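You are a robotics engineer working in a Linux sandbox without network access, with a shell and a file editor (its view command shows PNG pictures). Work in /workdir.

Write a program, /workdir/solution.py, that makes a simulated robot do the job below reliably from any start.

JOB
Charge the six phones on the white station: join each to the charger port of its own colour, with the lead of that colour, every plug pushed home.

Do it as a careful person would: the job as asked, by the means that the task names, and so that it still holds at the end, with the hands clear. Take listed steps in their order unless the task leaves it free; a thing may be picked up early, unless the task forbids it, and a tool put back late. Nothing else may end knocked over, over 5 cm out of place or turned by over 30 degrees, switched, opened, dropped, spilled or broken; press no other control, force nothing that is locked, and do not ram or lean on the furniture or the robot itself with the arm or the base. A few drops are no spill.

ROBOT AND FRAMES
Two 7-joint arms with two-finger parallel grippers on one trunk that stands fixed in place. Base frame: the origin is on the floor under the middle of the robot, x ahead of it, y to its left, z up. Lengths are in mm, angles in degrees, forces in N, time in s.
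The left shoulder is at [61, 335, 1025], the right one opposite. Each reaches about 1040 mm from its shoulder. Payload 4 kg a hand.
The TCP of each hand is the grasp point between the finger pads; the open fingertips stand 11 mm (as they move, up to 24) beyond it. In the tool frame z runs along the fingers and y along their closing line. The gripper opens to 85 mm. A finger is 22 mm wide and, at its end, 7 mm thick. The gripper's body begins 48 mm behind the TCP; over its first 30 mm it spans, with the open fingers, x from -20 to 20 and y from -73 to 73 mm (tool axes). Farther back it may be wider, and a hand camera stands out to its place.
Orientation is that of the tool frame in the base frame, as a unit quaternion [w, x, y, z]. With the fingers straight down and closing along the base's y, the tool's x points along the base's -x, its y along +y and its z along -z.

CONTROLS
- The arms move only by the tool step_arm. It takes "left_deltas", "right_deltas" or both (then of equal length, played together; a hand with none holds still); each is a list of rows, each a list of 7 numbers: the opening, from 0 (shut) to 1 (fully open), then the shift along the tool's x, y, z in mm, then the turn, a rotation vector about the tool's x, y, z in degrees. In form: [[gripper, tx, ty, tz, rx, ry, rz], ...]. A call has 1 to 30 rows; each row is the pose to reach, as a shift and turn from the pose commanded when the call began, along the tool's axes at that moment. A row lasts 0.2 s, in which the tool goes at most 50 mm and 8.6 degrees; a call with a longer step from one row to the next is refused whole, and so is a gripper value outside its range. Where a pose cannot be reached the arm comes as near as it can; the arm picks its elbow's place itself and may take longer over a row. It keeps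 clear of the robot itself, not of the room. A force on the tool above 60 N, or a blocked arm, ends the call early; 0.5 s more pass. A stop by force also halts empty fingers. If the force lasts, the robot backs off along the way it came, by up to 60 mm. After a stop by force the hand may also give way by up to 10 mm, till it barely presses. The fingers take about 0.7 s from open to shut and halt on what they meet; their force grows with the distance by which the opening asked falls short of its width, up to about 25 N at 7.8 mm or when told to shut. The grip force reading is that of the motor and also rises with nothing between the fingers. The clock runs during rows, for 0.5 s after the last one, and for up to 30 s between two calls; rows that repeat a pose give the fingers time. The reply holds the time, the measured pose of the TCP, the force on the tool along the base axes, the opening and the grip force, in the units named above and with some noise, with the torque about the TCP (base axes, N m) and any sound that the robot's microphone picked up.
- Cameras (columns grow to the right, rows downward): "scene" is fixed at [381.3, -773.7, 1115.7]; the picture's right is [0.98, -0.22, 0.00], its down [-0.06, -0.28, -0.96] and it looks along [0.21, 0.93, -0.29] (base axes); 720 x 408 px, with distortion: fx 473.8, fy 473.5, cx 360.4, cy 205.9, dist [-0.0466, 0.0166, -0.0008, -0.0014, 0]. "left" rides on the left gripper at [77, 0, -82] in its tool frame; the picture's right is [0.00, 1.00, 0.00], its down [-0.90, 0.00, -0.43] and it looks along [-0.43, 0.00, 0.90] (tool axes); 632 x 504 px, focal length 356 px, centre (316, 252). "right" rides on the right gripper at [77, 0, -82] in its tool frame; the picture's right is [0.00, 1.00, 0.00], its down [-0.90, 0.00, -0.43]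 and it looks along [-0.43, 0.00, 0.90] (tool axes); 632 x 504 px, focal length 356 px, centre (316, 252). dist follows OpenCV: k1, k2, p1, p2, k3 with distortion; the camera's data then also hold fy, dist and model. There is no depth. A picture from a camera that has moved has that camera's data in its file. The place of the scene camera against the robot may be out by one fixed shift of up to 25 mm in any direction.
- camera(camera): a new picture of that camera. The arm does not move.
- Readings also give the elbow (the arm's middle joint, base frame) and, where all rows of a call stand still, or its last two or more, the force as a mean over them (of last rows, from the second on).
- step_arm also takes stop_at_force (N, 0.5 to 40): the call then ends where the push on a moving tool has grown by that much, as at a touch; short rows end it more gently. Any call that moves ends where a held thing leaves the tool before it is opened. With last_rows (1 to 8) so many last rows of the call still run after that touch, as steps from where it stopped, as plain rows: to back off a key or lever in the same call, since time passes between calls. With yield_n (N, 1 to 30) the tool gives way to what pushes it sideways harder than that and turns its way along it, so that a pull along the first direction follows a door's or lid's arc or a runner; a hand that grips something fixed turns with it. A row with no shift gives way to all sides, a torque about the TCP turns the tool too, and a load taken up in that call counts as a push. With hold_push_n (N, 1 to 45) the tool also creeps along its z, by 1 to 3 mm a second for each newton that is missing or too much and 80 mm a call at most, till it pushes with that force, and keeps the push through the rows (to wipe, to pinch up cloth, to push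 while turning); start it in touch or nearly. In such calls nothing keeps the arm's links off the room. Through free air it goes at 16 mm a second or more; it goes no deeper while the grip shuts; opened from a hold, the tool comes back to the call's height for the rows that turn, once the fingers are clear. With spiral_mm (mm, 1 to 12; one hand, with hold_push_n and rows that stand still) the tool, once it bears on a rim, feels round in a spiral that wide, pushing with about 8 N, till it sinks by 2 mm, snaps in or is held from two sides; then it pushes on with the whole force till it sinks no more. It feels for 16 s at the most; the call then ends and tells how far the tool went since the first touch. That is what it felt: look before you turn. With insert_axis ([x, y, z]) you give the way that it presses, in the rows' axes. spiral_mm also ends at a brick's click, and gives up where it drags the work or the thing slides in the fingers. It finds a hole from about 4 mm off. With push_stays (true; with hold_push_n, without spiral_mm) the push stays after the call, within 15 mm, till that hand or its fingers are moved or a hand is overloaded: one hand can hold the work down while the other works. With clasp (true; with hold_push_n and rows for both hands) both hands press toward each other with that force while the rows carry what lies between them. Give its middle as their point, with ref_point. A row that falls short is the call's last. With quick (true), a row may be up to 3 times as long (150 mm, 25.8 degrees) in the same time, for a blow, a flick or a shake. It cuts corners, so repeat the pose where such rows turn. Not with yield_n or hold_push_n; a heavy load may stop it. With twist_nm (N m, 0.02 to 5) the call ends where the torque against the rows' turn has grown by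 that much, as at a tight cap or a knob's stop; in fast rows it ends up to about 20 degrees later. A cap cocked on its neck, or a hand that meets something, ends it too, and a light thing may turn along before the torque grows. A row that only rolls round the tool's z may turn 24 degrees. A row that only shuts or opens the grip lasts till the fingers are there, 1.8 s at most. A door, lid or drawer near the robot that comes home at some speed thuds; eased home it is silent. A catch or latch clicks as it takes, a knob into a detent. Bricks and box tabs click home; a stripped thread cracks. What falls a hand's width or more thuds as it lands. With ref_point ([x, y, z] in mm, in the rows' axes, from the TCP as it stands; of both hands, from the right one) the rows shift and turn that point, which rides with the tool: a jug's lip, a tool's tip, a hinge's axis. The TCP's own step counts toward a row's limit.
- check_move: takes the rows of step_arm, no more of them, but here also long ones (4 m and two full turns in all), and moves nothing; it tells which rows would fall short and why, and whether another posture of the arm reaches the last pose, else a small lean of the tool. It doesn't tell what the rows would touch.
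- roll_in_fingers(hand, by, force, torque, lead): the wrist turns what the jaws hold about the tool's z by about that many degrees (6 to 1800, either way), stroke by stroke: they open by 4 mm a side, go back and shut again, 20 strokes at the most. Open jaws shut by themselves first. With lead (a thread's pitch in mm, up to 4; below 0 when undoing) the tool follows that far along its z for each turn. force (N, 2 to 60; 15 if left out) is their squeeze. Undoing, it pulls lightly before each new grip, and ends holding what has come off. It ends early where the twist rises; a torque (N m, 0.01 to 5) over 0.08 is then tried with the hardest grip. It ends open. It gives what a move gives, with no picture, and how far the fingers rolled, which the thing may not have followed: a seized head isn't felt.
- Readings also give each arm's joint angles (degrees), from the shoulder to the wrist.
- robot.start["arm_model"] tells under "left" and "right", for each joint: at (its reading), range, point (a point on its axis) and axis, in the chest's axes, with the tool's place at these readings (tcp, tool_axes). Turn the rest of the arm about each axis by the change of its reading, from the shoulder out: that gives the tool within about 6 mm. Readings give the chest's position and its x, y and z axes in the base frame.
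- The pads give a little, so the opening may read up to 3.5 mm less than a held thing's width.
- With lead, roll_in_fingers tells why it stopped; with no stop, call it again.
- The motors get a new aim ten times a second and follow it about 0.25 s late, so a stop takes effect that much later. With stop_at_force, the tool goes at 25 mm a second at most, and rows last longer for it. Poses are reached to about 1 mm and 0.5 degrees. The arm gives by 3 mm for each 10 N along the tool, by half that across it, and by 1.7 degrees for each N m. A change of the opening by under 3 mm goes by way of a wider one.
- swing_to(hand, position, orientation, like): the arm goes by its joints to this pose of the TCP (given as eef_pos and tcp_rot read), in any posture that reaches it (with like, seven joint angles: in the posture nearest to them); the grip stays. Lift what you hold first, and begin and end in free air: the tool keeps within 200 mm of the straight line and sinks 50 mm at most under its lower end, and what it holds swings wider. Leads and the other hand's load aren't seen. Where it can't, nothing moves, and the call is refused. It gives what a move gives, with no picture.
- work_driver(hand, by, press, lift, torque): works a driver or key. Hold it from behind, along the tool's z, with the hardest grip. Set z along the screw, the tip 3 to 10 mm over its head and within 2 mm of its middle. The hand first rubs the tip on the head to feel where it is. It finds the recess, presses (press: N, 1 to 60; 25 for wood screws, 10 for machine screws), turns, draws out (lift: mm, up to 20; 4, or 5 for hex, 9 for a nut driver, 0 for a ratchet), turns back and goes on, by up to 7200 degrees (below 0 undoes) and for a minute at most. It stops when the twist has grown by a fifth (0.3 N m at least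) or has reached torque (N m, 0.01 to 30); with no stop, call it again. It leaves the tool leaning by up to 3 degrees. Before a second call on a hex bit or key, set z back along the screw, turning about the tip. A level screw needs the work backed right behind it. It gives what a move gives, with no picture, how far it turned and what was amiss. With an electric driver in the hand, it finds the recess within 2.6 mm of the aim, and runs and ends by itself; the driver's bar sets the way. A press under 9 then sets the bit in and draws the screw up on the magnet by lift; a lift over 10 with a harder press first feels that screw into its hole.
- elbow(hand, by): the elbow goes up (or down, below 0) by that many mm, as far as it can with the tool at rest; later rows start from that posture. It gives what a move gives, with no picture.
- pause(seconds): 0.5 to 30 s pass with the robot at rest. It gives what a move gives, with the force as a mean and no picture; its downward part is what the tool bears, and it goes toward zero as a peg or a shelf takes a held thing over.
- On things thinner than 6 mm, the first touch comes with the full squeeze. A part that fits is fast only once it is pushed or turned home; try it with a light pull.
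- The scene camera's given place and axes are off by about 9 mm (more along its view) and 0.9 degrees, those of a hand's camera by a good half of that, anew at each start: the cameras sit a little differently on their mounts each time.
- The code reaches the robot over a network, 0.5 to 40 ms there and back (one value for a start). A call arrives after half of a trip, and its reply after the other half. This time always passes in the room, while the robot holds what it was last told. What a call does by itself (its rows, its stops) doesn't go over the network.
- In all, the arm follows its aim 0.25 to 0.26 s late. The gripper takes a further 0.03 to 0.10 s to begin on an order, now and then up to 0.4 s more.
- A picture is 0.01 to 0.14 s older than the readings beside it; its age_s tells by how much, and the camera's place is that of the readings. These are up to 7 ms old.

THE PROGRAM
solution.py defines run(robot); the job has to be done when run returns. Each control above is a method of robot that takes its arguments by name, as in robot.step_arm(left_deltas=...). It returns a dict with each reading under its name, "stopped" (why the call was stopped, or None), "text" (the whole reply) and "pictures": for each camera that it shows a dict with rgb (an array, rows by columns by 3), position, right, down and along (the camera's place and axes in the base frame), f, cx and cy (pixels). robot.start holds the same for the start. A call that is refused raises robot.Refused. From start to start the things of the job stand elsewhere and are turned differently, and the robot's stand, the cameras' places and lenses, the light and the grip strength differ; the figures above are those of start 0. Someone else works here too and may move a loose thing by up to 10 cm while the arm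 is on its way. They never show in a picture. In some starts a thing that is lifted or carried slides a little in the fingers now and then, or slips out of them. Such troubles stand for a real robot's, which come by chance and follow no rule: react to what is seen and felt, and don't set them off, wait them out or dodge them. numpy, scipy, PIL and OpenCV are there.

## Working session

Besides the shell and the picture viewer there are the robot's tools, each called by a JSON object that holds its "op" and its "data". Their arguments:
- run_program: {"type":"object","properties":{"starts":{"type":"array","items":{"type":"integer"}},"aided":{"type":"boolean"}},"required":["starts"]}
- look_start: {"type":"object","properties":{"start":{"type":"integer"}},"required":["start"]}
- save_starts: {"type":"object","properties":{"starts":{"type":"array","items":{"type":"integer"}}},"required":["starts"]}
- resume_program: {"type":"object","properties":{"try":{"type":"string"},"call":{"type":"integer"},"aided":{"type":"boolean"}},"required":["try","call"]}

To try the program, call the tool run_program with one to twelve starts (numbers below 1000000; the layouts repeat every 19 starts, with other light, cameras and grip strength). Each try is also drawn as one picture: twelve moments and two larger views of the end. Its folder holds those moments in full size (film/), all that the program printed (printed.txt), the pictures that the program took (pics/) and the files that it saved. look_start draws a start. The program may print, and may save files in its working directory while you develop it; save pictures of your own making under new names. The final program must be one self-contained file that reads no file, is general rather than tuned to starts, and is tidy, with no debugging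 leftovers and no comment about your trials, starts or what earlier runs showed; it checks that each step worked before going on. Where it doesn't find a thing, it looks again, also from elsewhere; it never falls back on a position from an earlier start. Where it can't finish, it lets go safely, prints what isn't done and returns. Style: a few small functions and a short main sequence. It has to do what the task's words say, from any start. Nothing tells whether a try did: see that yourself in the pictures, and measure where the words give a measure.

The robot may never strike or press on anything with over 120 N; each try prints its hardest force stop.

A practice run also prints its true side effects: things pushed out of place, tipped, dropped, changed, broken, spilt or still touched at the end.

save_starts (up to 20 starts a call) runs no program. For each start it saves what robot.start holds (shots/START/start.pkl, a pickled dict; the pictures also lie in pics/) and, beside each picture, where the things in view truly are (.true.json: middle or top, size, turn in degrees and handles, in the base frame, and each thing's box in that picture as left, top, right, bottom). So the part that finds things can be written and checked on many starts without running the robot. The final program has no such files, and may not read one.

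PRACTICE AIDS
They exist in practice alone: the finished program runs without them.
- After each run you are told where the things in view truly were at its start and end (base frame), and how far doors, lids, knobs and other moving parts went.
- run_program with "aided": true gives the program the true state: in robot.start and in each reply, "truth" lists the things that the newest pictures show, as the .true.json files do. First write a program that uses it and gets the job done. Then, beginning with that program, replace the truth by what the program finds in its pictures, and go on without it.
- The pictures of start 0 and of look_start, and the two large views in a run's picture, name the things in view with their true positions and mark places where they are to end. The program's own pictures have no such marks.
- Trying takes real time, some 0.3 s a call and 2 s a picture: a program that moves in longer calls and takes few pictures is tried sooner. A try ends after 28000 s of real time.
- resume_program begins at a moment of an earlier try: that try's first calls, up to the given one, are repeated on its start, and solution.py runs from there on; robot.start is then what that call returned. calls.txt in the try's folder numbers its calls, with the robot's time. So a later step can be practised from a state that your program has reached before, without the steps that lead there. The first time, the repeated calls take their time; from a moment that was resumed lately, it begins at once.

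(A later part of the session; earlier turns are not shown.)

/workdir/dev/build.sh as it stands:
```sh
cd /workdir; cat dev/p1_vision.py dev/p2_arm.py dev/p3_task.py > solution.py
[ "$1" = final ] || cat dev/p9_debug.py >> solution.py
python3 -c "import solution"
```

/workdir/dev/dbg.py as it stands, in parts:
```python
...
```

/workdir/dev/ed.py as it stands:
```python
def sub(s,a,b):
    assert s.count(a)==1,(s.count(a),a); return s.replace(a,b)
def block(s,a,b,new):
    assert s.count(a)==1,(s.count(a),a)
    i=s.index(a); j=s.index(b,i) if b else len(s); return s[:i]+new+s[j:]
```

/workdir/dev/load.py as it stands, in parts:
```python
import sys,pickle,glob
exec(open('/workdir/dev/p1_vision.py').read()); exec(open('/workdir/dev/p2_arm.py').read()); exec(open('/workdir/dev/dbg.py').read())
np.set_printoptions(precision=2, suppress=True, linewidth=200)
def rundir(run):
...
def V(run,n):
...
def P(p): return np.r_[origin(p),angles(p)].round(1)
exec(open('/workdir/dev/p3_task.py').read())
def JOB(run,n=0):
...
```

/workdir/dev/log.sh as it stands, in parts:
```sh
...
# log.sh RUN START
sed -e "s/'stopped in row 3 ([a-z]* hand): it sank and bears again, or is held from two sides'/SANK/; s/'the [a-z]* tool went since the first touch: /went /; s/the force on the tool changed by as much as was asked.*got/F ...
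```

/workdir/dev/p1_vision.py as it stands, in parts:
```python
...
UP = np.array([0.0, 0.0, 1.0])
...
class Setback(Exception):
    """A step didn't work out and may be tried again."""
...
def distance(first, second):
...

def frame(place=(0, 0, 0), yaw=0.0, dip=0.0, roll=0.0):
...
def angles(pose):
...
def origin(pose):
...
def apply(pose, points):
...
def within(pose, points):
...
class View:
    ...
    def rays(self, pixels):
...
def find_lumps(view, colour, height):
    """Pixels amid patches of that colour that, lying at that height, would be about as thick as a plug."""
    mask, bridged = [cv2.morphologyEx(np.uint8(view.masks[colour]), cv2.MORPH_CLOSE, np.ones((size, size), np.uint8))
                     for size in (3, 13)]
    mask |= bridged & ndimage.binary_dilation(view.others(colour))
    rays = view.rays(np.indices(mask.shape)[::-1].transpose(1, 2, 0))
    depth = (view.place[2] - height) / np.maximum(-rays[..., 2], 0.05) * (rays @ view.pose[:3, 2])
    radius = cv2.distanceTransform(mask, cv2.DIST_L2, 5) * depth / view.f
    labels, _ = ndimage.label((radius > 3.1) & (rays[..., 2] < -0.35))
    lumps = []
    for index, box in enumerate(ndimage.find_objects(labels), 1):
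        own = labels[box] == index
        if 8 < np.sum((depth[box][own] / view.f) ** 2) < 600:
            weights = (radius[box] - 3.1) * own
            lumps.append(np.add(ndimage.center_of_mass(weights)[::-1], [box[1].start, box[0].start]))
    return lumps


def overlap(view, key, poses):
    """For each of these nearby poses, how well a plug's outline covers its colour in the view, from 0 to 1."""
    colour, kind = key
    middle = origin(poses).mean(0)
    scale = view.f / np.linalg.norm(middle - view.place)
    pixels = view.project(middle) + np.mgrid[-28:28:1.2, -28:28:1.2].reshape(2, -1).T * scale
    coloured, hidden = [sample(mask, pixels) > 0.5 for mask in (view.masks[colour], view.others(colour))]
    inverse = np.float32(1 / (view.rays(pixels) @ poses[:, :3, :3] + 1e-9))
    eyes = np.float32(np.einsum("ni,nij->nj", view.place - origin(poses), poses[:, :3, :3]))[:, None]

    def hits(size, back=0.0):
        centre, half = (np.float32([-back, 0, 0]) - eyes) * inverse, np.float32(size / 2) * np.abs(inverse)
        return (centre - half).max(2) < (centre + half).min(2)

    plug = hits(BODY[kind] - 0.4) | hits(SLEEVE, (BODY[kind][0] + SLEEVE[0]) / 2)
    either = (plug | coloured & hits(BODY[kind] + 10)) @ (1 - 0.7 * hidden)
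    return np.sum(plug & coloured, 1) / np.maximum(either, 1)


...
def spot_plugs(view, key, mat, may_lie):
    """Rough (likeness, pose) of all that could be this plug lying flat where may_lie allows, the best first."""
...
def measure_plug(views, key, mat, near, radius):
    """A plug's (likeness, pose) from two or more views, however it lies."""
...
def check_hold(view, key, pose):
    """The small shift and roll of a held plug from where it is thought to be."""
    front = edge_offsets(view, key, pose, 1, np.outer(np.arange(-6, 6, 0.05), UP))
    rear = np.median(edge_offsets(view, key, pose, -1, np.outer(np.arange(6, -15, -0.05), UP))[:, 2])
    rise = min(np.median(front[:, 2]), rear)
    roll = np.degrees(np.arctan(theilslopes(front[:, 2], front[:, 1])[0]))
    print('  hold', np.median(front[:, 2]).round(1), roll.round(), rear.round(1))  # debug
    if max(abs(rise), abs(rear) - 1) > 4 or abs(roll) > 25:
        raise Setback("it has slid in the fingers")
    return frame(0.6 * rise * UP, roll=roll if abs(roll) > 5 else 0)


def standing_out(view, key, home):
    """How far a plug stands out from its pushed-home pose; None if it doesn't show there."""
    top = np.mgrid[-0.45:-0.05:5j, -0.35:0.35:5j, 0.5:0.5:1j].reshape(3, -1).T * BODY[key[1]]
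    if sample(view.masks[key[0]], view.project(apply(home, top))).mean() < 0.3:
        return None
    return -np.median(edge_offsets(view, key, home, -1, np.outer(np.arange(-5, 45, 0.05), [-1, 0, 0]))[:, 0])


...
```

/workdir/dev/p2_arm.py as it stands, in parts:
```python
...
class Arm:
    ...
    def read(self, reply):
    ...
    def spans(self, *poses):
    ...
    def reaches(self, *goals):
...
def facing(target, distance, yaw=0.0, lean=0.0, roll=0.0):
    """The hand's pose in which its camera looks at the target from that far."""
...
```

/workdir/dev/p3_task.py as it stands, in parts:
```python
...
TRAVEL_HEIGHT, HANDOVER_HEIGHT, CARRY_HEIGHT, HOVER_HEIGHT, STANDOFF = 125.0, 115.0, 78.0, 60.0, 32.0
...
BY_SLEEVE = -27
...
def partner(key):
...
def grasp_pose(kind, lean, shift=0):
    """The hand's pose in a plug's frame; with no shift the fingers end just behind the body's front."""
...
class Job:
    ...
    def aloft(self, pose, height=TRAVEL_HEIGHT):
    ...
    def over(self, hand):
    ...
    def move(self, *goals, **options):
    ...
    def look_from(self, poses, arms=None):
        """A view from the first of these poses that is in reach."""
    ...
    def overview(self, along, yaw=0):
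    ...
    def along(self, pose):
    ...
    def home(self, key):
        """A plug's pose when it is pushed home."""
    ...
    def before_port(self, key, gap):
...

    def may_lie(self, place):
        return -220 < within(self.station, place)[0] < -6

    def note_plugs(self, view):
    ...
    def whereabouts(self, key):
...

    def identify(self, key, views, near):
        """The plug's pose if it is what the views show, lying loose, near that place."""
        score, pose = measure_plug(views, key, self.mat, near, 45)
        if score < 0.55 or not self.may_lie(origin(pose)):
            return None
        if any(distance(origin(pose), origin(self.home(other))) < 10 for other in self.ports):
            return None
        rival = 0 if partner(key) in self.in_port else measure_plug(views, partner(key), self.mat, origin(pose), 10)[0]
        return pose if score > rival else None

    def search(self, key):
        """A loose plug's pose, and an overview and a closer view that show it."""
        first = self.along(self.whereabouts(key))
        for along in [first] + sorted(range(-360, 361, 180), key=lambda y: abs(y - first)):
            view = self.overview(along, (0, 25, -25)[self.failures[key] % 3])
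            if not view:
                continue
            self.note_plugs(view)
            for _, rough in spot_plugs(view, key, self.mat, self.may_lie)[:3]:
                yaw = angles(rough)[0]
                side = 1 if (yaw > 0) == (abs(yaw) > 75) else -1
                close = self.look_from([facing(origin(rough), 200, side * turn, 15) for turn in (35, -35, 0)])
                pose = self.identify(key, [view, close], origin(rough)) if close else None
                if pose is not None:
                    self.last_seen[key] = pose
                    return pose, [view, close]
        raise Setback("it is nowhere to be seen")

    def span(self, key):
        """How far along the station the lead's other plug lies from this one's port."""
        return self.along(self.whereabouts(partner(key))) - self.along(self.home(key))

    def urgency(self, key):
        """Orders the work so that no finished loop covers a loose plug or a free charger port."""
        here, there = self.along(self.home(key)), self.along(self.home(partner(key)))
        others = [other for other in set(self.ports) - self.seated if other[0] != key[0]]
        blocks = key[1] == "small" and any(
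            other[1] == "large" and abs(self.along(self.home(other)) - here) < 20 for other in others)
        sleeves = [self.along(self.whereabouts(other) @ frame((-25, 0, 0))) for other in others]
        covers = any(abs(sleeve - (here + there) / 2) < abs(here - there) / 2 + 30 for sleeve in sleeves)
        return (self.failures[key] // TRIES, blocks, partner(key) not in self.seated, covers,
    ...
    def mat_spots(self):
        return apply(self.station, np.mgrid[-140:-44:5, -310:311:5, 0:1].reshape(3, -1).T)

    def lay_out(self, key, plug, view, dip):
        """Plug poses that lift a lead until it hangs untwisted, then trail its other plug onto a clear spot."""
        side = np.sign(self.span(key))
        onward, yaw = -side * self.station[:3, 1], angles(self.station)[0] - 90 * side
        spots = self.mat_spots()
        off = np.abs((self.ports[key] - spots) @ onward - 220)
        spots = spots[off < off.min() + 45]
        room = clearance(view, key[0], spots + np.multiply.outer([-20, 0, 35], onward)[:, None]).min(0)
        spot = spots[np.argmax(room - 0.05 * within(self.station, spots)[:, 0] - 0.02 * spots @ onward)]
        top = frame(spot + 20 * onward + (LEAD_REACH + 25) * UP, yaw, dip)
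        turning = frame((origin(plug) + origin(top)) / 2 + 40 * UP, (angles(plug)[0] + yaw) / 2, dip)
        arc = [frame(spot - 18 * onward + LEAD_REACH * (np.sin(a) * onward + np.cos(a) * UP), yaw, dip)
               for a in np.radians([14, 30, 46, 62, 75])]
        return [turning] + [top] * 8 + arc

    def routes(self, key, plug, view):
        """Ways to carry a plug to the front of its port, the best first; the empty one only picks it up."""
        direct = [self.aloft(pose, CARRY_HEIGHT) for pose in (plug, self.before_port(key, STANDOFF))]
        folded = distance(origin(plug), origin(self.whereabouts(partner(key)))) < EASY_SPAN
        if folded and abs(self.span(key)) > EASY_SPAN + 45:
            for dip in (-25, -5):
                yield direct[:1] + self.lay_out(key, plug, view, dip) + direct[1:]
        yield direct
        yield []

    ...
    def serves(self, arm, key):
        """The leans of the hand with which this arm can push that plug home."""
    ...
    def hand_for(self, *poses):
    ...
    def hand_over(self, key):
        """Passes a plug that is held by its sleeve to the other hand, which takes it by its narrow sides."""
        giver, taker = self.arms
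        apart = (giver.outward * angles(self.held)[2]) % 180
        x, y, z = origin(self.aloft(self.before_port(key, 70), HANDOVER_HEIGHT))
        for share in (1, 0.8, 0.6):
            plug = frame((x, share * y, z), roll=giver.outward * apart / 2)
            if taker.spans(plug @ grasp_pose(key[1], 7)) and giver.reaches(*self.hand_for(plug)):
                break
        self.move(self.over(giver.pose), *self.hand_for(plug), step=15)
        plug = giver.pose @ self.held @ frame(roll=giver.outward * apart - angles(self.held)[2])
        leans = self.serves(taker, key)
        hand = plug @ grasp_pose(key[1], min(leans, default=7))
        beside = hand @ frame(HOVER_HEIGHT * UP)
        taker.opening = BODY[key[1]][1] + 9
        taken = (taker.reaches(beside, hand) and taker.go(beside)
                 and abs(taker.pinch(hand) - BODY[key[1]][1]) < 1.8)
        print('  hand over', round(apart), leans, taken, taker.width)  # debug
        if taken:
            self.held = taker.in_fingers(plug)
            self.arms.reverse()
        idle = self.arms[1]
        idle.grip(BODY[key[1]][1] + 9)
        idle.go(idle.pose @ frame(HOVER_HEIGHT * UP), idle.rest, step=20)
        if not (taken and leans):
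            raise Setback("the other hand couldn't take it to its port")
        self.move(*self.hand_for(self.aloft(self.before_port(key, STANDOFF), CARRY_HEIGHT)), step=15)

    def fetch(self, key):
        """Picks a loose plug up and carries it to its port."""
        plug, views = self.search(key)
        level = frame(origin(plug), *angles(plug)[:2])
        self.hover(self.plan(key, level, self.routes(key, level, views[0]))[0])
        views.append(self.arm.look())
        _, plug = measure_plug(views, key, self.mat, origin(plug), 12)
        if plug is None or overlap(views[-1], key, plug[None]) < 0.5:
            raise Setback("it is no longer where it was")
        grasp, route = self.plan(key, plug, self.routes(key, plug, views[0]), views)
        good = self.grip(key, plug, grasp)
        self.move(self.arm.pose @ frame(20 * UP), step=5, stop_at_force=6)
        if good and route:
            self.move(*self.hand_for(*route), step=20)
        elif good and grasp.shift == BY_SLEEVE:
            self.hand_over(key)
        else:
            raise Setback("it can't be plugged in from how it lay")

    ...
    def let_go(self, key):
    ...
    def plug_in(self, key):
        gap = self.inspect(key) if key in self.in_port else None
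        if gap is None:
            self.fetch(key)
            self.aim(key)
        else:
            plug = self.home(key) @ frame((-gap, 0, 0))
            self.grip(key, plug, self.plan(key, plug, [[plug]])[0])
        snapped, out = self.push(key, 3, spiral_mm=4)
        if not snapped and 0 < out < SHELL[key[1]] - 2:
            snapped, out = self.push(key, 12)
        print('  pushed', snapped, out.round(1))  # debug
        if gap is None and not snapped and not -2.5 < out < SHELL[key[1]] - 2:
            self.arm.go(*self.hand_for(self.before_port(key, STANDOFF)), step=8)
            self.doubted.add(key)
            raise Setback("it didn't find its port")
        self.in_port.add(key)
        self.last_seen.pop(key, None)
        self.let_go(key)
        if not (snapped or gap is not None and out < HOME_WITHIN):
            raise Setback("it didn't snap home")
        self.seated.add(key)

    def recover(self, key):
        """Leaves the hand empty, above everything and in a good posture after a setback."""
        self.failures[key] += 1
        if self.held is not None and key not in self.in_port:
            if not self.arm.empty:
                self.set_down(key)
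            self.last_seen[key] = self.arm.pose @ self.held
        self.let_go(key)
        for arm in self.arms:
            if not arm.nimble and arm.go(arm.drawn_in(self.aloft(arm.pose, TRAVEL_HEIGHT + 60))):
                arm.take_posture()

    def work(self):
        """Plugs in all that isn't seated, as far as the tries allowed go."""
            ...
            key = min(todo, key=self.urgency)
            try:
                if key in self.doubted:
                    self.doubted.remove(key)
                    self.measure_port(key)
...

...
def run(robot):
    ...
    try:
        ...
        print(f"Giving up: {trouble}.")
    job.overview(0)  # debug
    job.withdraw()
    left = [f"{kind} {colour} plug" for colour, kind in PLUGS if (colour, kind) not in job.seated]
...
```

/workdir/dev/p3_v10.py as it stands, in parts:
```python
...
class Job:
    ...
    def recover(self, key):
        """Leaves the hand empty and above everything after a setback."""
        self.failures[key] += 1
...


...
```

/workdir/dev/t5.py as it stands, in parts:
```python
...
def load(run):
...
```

View /tmp/a.png

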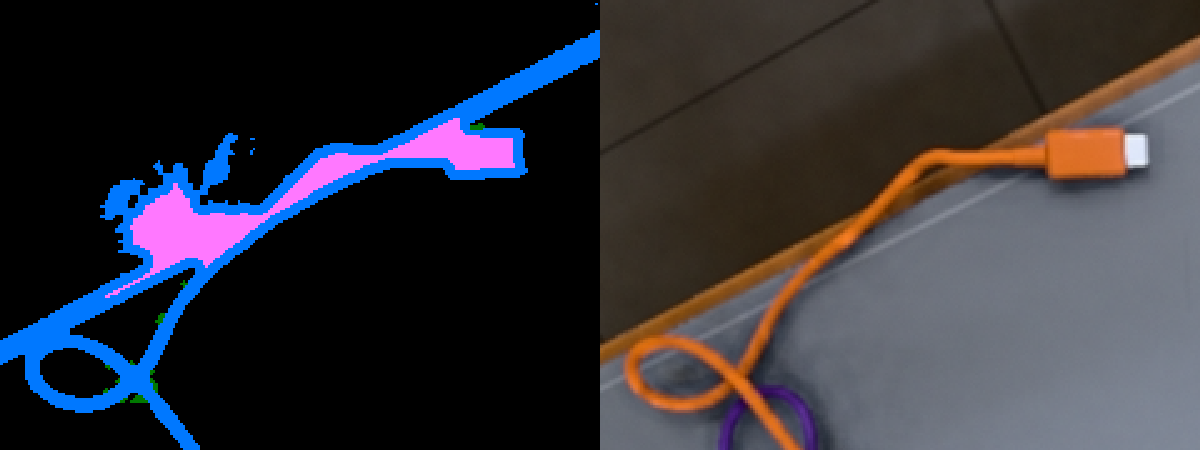

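```bash
cd /workdir; cat > /tmp/e.py <<'E'
exec(open('/workdir/dev/ed.py').read())
f='/workdir/dev/p1_vision.py'; s=open(f).read()
s=block(s,"    labels, _ = ndimage.label((radius > 3.1)","def overlap(",'''    lumps = []
    for least in (3.1, 5):
        labels, _ = ndimage.label((radius > least) & (rays[..., 2] < -0.35))
        for index, box in enumerate(ndimage.find_objects(labels), 1):
            own = labels[box] == index
            if 8 < np.sum((depth[box][own] / view.f) ** 2) < 600:
                lump = np.add(ndimage.center_of_mass((radius[box] - least) * own)[::-1], [box[1].start, box[0].start])
                if all(distance(lump, other) > 6 for other in lumps):
                    lumps.append(lump)
    return lumps


''')
s=block(s,"    roll = np.degrees(np.arctan(theilslopes(","def standing_out(",'''    slope = theilslopes(front[:, 2], front[:, 1])[0]
    roll, straight = np.degrees(np.arctan(slope)), np.std(front[:, 2] - slope * front[:, 1]) < 0.2
    print('  hold', np.median(front[:, 2]).round(1), roll.round(), rear.round(1), np.std(front[:, 2] - slope * front[:, 1]).round(2))  # debug
    if max(abs(rise), abs(rear) - 1) > 4:
        raise Setback("it has slid in the fingers")
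    return frame(0.6 * rise * UP, roll=roll if straight and 5 < abs(roll) < 30 else 0)


''')
open(f,'w').write(s)

f='/workdir/dev/p3_task.py'; s=open(f).read()
s=sub(s,'''    def may_lie(self, place):
        return -220 < within(self.station, place)[0] < -6
''','''    def may_lie(self, place, slack=0):
        return -220 < within(self.station, place)[0] < slack - 6
''')
s=sub(s,'''        first = self.along(self.whereabouts(key))
''','''        first = self.along(self.whereabouts(key))
        may_seem_to_lie = functools.partial(self.may_lie, slack=40 * (self.failures[key] > 1))
''')
s=sub(s,"spot_plugs(view, key, self.mat, self.may_lie)[:3]","spot_plugs(view, key, self.mat, may_seem_to_lie)[:3]")
s=sub(s,"np.mgrid[-140:-44:5,","np.mgrid[-115:-44:5,")
s=sub(s,'''        turning = frame((origin(plug) + origin(top)) / 2 + 40 * UP, (angles(plug)[0] + yaw) / 2, dip)
''','''        lifted = frame(apply(self.station, [-85, self.along(plug), CARRY_HEIGHT + 20]), *angles(plug))
        turning = frame((origin(lifted) + origin(top)) / 2, (angles(plug)[0] + yaw) / 2, dip)
''')
s=sub(s,"return [turning] + [top] * 8 + arc","return [lifted, turning] + [top] * 8 + arc")
s=sub(s,"yield direct[:1] + self.lay_out(","yield self.lay_out(")
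s=block(s,"        apart = (giver.outward * angles(self.held)[2]) % 180","        leans = self.serves(taker, key)",'''        roll = angles(self.held)[2]
        apart = giver.outward * (giver.outward * roll % 180)
        self.held = self.held @ frame(roll=apart - roll)
        self.move(self.over(giver.pose), step=15)
        x, y, z = origin(self.aloft(self.before_port(key, 70), HANDOVER_HEIGHT))
        for share, split in itertools.product((1, 0.8, 0.6), (0.5, 0.35, 0.65)):
            plug = frame((x, share * y, z), roll=split * apart)
            if taker.spans(plug @ grasp_pose(key[1], 7)) and giver.reaches(*self.hand_for(plug)):
                break
        else:
            raise Setback("the hands can't meet")
        self.move(*self.hand_for(plug), step=15)
        plug = giver.pose @ self.held
''')
s=sub(s,'''        elif good and grasp.shift == BY_SLEEVE:
            self.hand_over(key)
''','''        elif good and grasp.shift == BY_SLEEVE:
            self.misses[key, BY_SLEEVE] += 0.5
            self.hand_over(key)
''')
s=sub(s,'''        """Leaves the hand empty, above everything and in a good posture after a setback."""''','''        """Leaves the hand empty and above everything after a setback."""''')
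s=sub(s,'''        self.let_go(key)
        for arm in self.arms:
            if not arm.nimble''','''        self.let_go(key)

    def limber_up(self):
        for arm in self.arms:
            if not arm.nimble''')
s=sub(s,'''            try:
                if key in self.doubted:''','''            try:
                self.limber_up()
                if key in self.doubted:''')
s=sub(s,"    job.overview(0)  # debug\n","    job.station is not None and job.overview(0)  # debug\n")
open(f,'w').write(s)
E
python3 /tmp/e.py; cat > /tmp/t.py <<'E'
exec(open('/workdir/dev/load.py').read())
import io,multiprocessing as mp
j=JOB('17/139'); key=('orange','small')
for n in (65,66,75): print(n,[(round(s,2),P(p)[:4]) for s,p in spot_plugs(V('17/139',n),key,j.mat,j.may_lie)][:2])
print(measure_plug([V('17/139',66),V('17/139',69)],key,j.mat,np.array([450,-112,771.]),45)[0])
j=JOB('17/141'); key=('red','small')
for n in (37,40,43): print(n,[(round(s,2),P(p)[:4]) for s,p in spot_plugs(V('17/141',n),key,j.mat,functools.partial(j.may_lie,slack=40))][:4])
def one(run):
    j=JOB(run); out=[]
    for f in sorted(glob.glob(rundir(run)+'/v*.pkl')):
        d=pickle.load(open(f,'rb'))
        if d['key'] and 11<d['width']<17 and distance(origin(d['hand']),origin(j.before_port(d['key'],STANDOFF)))<35:
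            b=io.StringIO()
            with contextlib.redirect_stdout(b), contextlib.suppress(Setback): check_hold(V(run,int(f[-7:-4])),d['key'],j.before_port(d['key'],STANDOFF))
            out.append((run,f[-7:-4],*map(float,b.getvalue().split()[1:])))
    return out
runs=[f'{int(d.split("/")[-1][:3])}/{d.split("start")[-1]}' for d in sorted(glob.glob('/workdir/runs/01[67]_start*')) if '016_start129' not in d]
with mp.Pool(2) as p: R=sum(p.map(one,runs),[])
print(len(R),np.percentile([r[5] for r in R],[50,80,90,95,99]))
print([r for r in R if abs(r[3])>7])
E
OMP_NUM_THREADS=1 python3 /tmp/t.py | sed 's/np.float64//g; s/array//g'
```

```text
65 [((0.72), ([ 433.3, -142.7,  771.1,   65.1])), ((0.55), ([ 419.2, -205.6,  771.1,  -79.7]))]
66 [((0.71), ([ 419.1, -186.7,  771.1,  -90.4])), ((0.67), ([ 580.4, -266.9,  771.1,  140.4]))]
75 [((0.61), ([ 428.6, -150.4,  771.1,   51.9])), ((0.58), ([421.6,  80.7, 771.1, -90.4]))]
0.7654895203601064
37 [((0.68), ([503.3, 173.4, 770.9, -85.8])), ((0.66), ([611.2, 296.8, 770.9,  15.2])), ((0.55), ([613.7, 156.6, 770.9, -70.9])), ((0.38), ([491.6, 274.6, 770.9, 101.1]))]
40 [((0.67), ([503.5, 173.6, 770.9, -86. ])), ((0.58), ([607. , 284.2, 770.9,  14.4])), ((0.39), ([492.1, 274.1, 770.9,  98.3]))]
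43 [((0.73), ([503.4, 173.2, 770.9, -85.7])), ((0.64), ([610.4, 165.3, 770.9, -86.4])), ((0.57), ([614.7, 189. , 770.9,  91.8])), ((0.51), ([611. , 179. , 770.9, -89.9]))]
287 [0.03 0.06 0.12 0.19 1.59]
[('16/115', '050', -2.0, -8.0, -1.6, 0.08), ('16/127', '067', -2.1, -8.0, -0.9, 0.06), ('17/129', '060', -2.1, -8.0, -1.2, 0.06), ('17/129', '068', -0.2, -15.0, -2.8, 2.01), ('17/129', '131', 0.0, -30.0, -4.8, 1.57), ('17/129', '228', -0.1, 52.0, 1.2, 1.68), ('17/136', '042', -1.7, -9.0, 0.0, 0.11), ('17/137', '046', -2.1, -10.0, 0.6, 0.03)]
```

```bash
cd /workdir; cat > /tmp/e.py <<'E'
exec(open('/workdir/dev/ed.py').read())
f='/workdir/dev/p1_vision.py'; s=open(f).read()
s=sub(s,"slope * front[:, 1]) < 0.2","slope * front[:, 1]) < 0.4")
open(f,'w').write(s)
f='/workdir/dev/p3_task.py'; s=open(f).read()
s=block(s,"    def identify(self","    def span(self",'''    def identify(self, key, views, near):
        """How like this plug, lying loose, the thing near that place is, and its pose."""
        score, pose = measure_plug(views, key, self.mat, near, 45)
        if score < 0.55 or not self.may_lie(origin(pose)):
            return 0, None
        if any(distance(origin(pose), origin(self.home(other))) < 10 for other in self.ports):
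            return 0, None
        rival = 0 if partner(key) in self.in_port else measure_plug(views, partner(key), self.mat, origin(pose), 10)[0]
        return (score, pose) if score > rival else (0, None)

    def candidates(self, key):
        """Looks over the mat, and closer at all that could be this plug; yields (likeness, pose, views)."""
        last = self.whereabouts(key)
        may_seem_to_lie = functools.partial(self.may_lie, slack=40 * (self.failures[key] > 1))
        for along in sorted([self.along(last), *range(-360, 361, 180)], key=lambda y: abs(y - self.along(last))):
            view = self.overview(along, (0, 25, -25)[self.failures[key] % 3])
            if not view:
                continue
            self.note_plugs(view)
            fits = spot_plugs(view, key, self.mat, may_seem_to_lie)
            for _, rough in sorted(fits, key=lambda fit: distance(origin(fit[1]), origin(last)) / 1000 - fit[0])[:3]:
                yaw = angles(rough)[0]
                side = 1 if (yaw > 0) == (abs(yaw) > 75) else -1
                close = self.look_from([facing(origin(rough), 200, side * turn, 15) for turn in (35, -35, 0)])
                if close:
                    yield *self.identify(key, [view, close], origin(rough)), [view, close]

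    def search(self, key):
        """A loose plug's pose, and an overview and a closer view that show it."""
        best = (0, None, None)
        for candidate in self.candidates(key):
            best = max(best, candidate, key=lambda find: find[0])
            if best[0] > 0.7:
                break
        if not best[0]:
            raise Setback("it is nowhere to be seen")
        self.last_seen[key] = best[1]
        return best[1:]

''')
open(f,'w').write(s)
E
python3 /tmp/e.py; sh dev/build.sh
```

```text
(no output)
```

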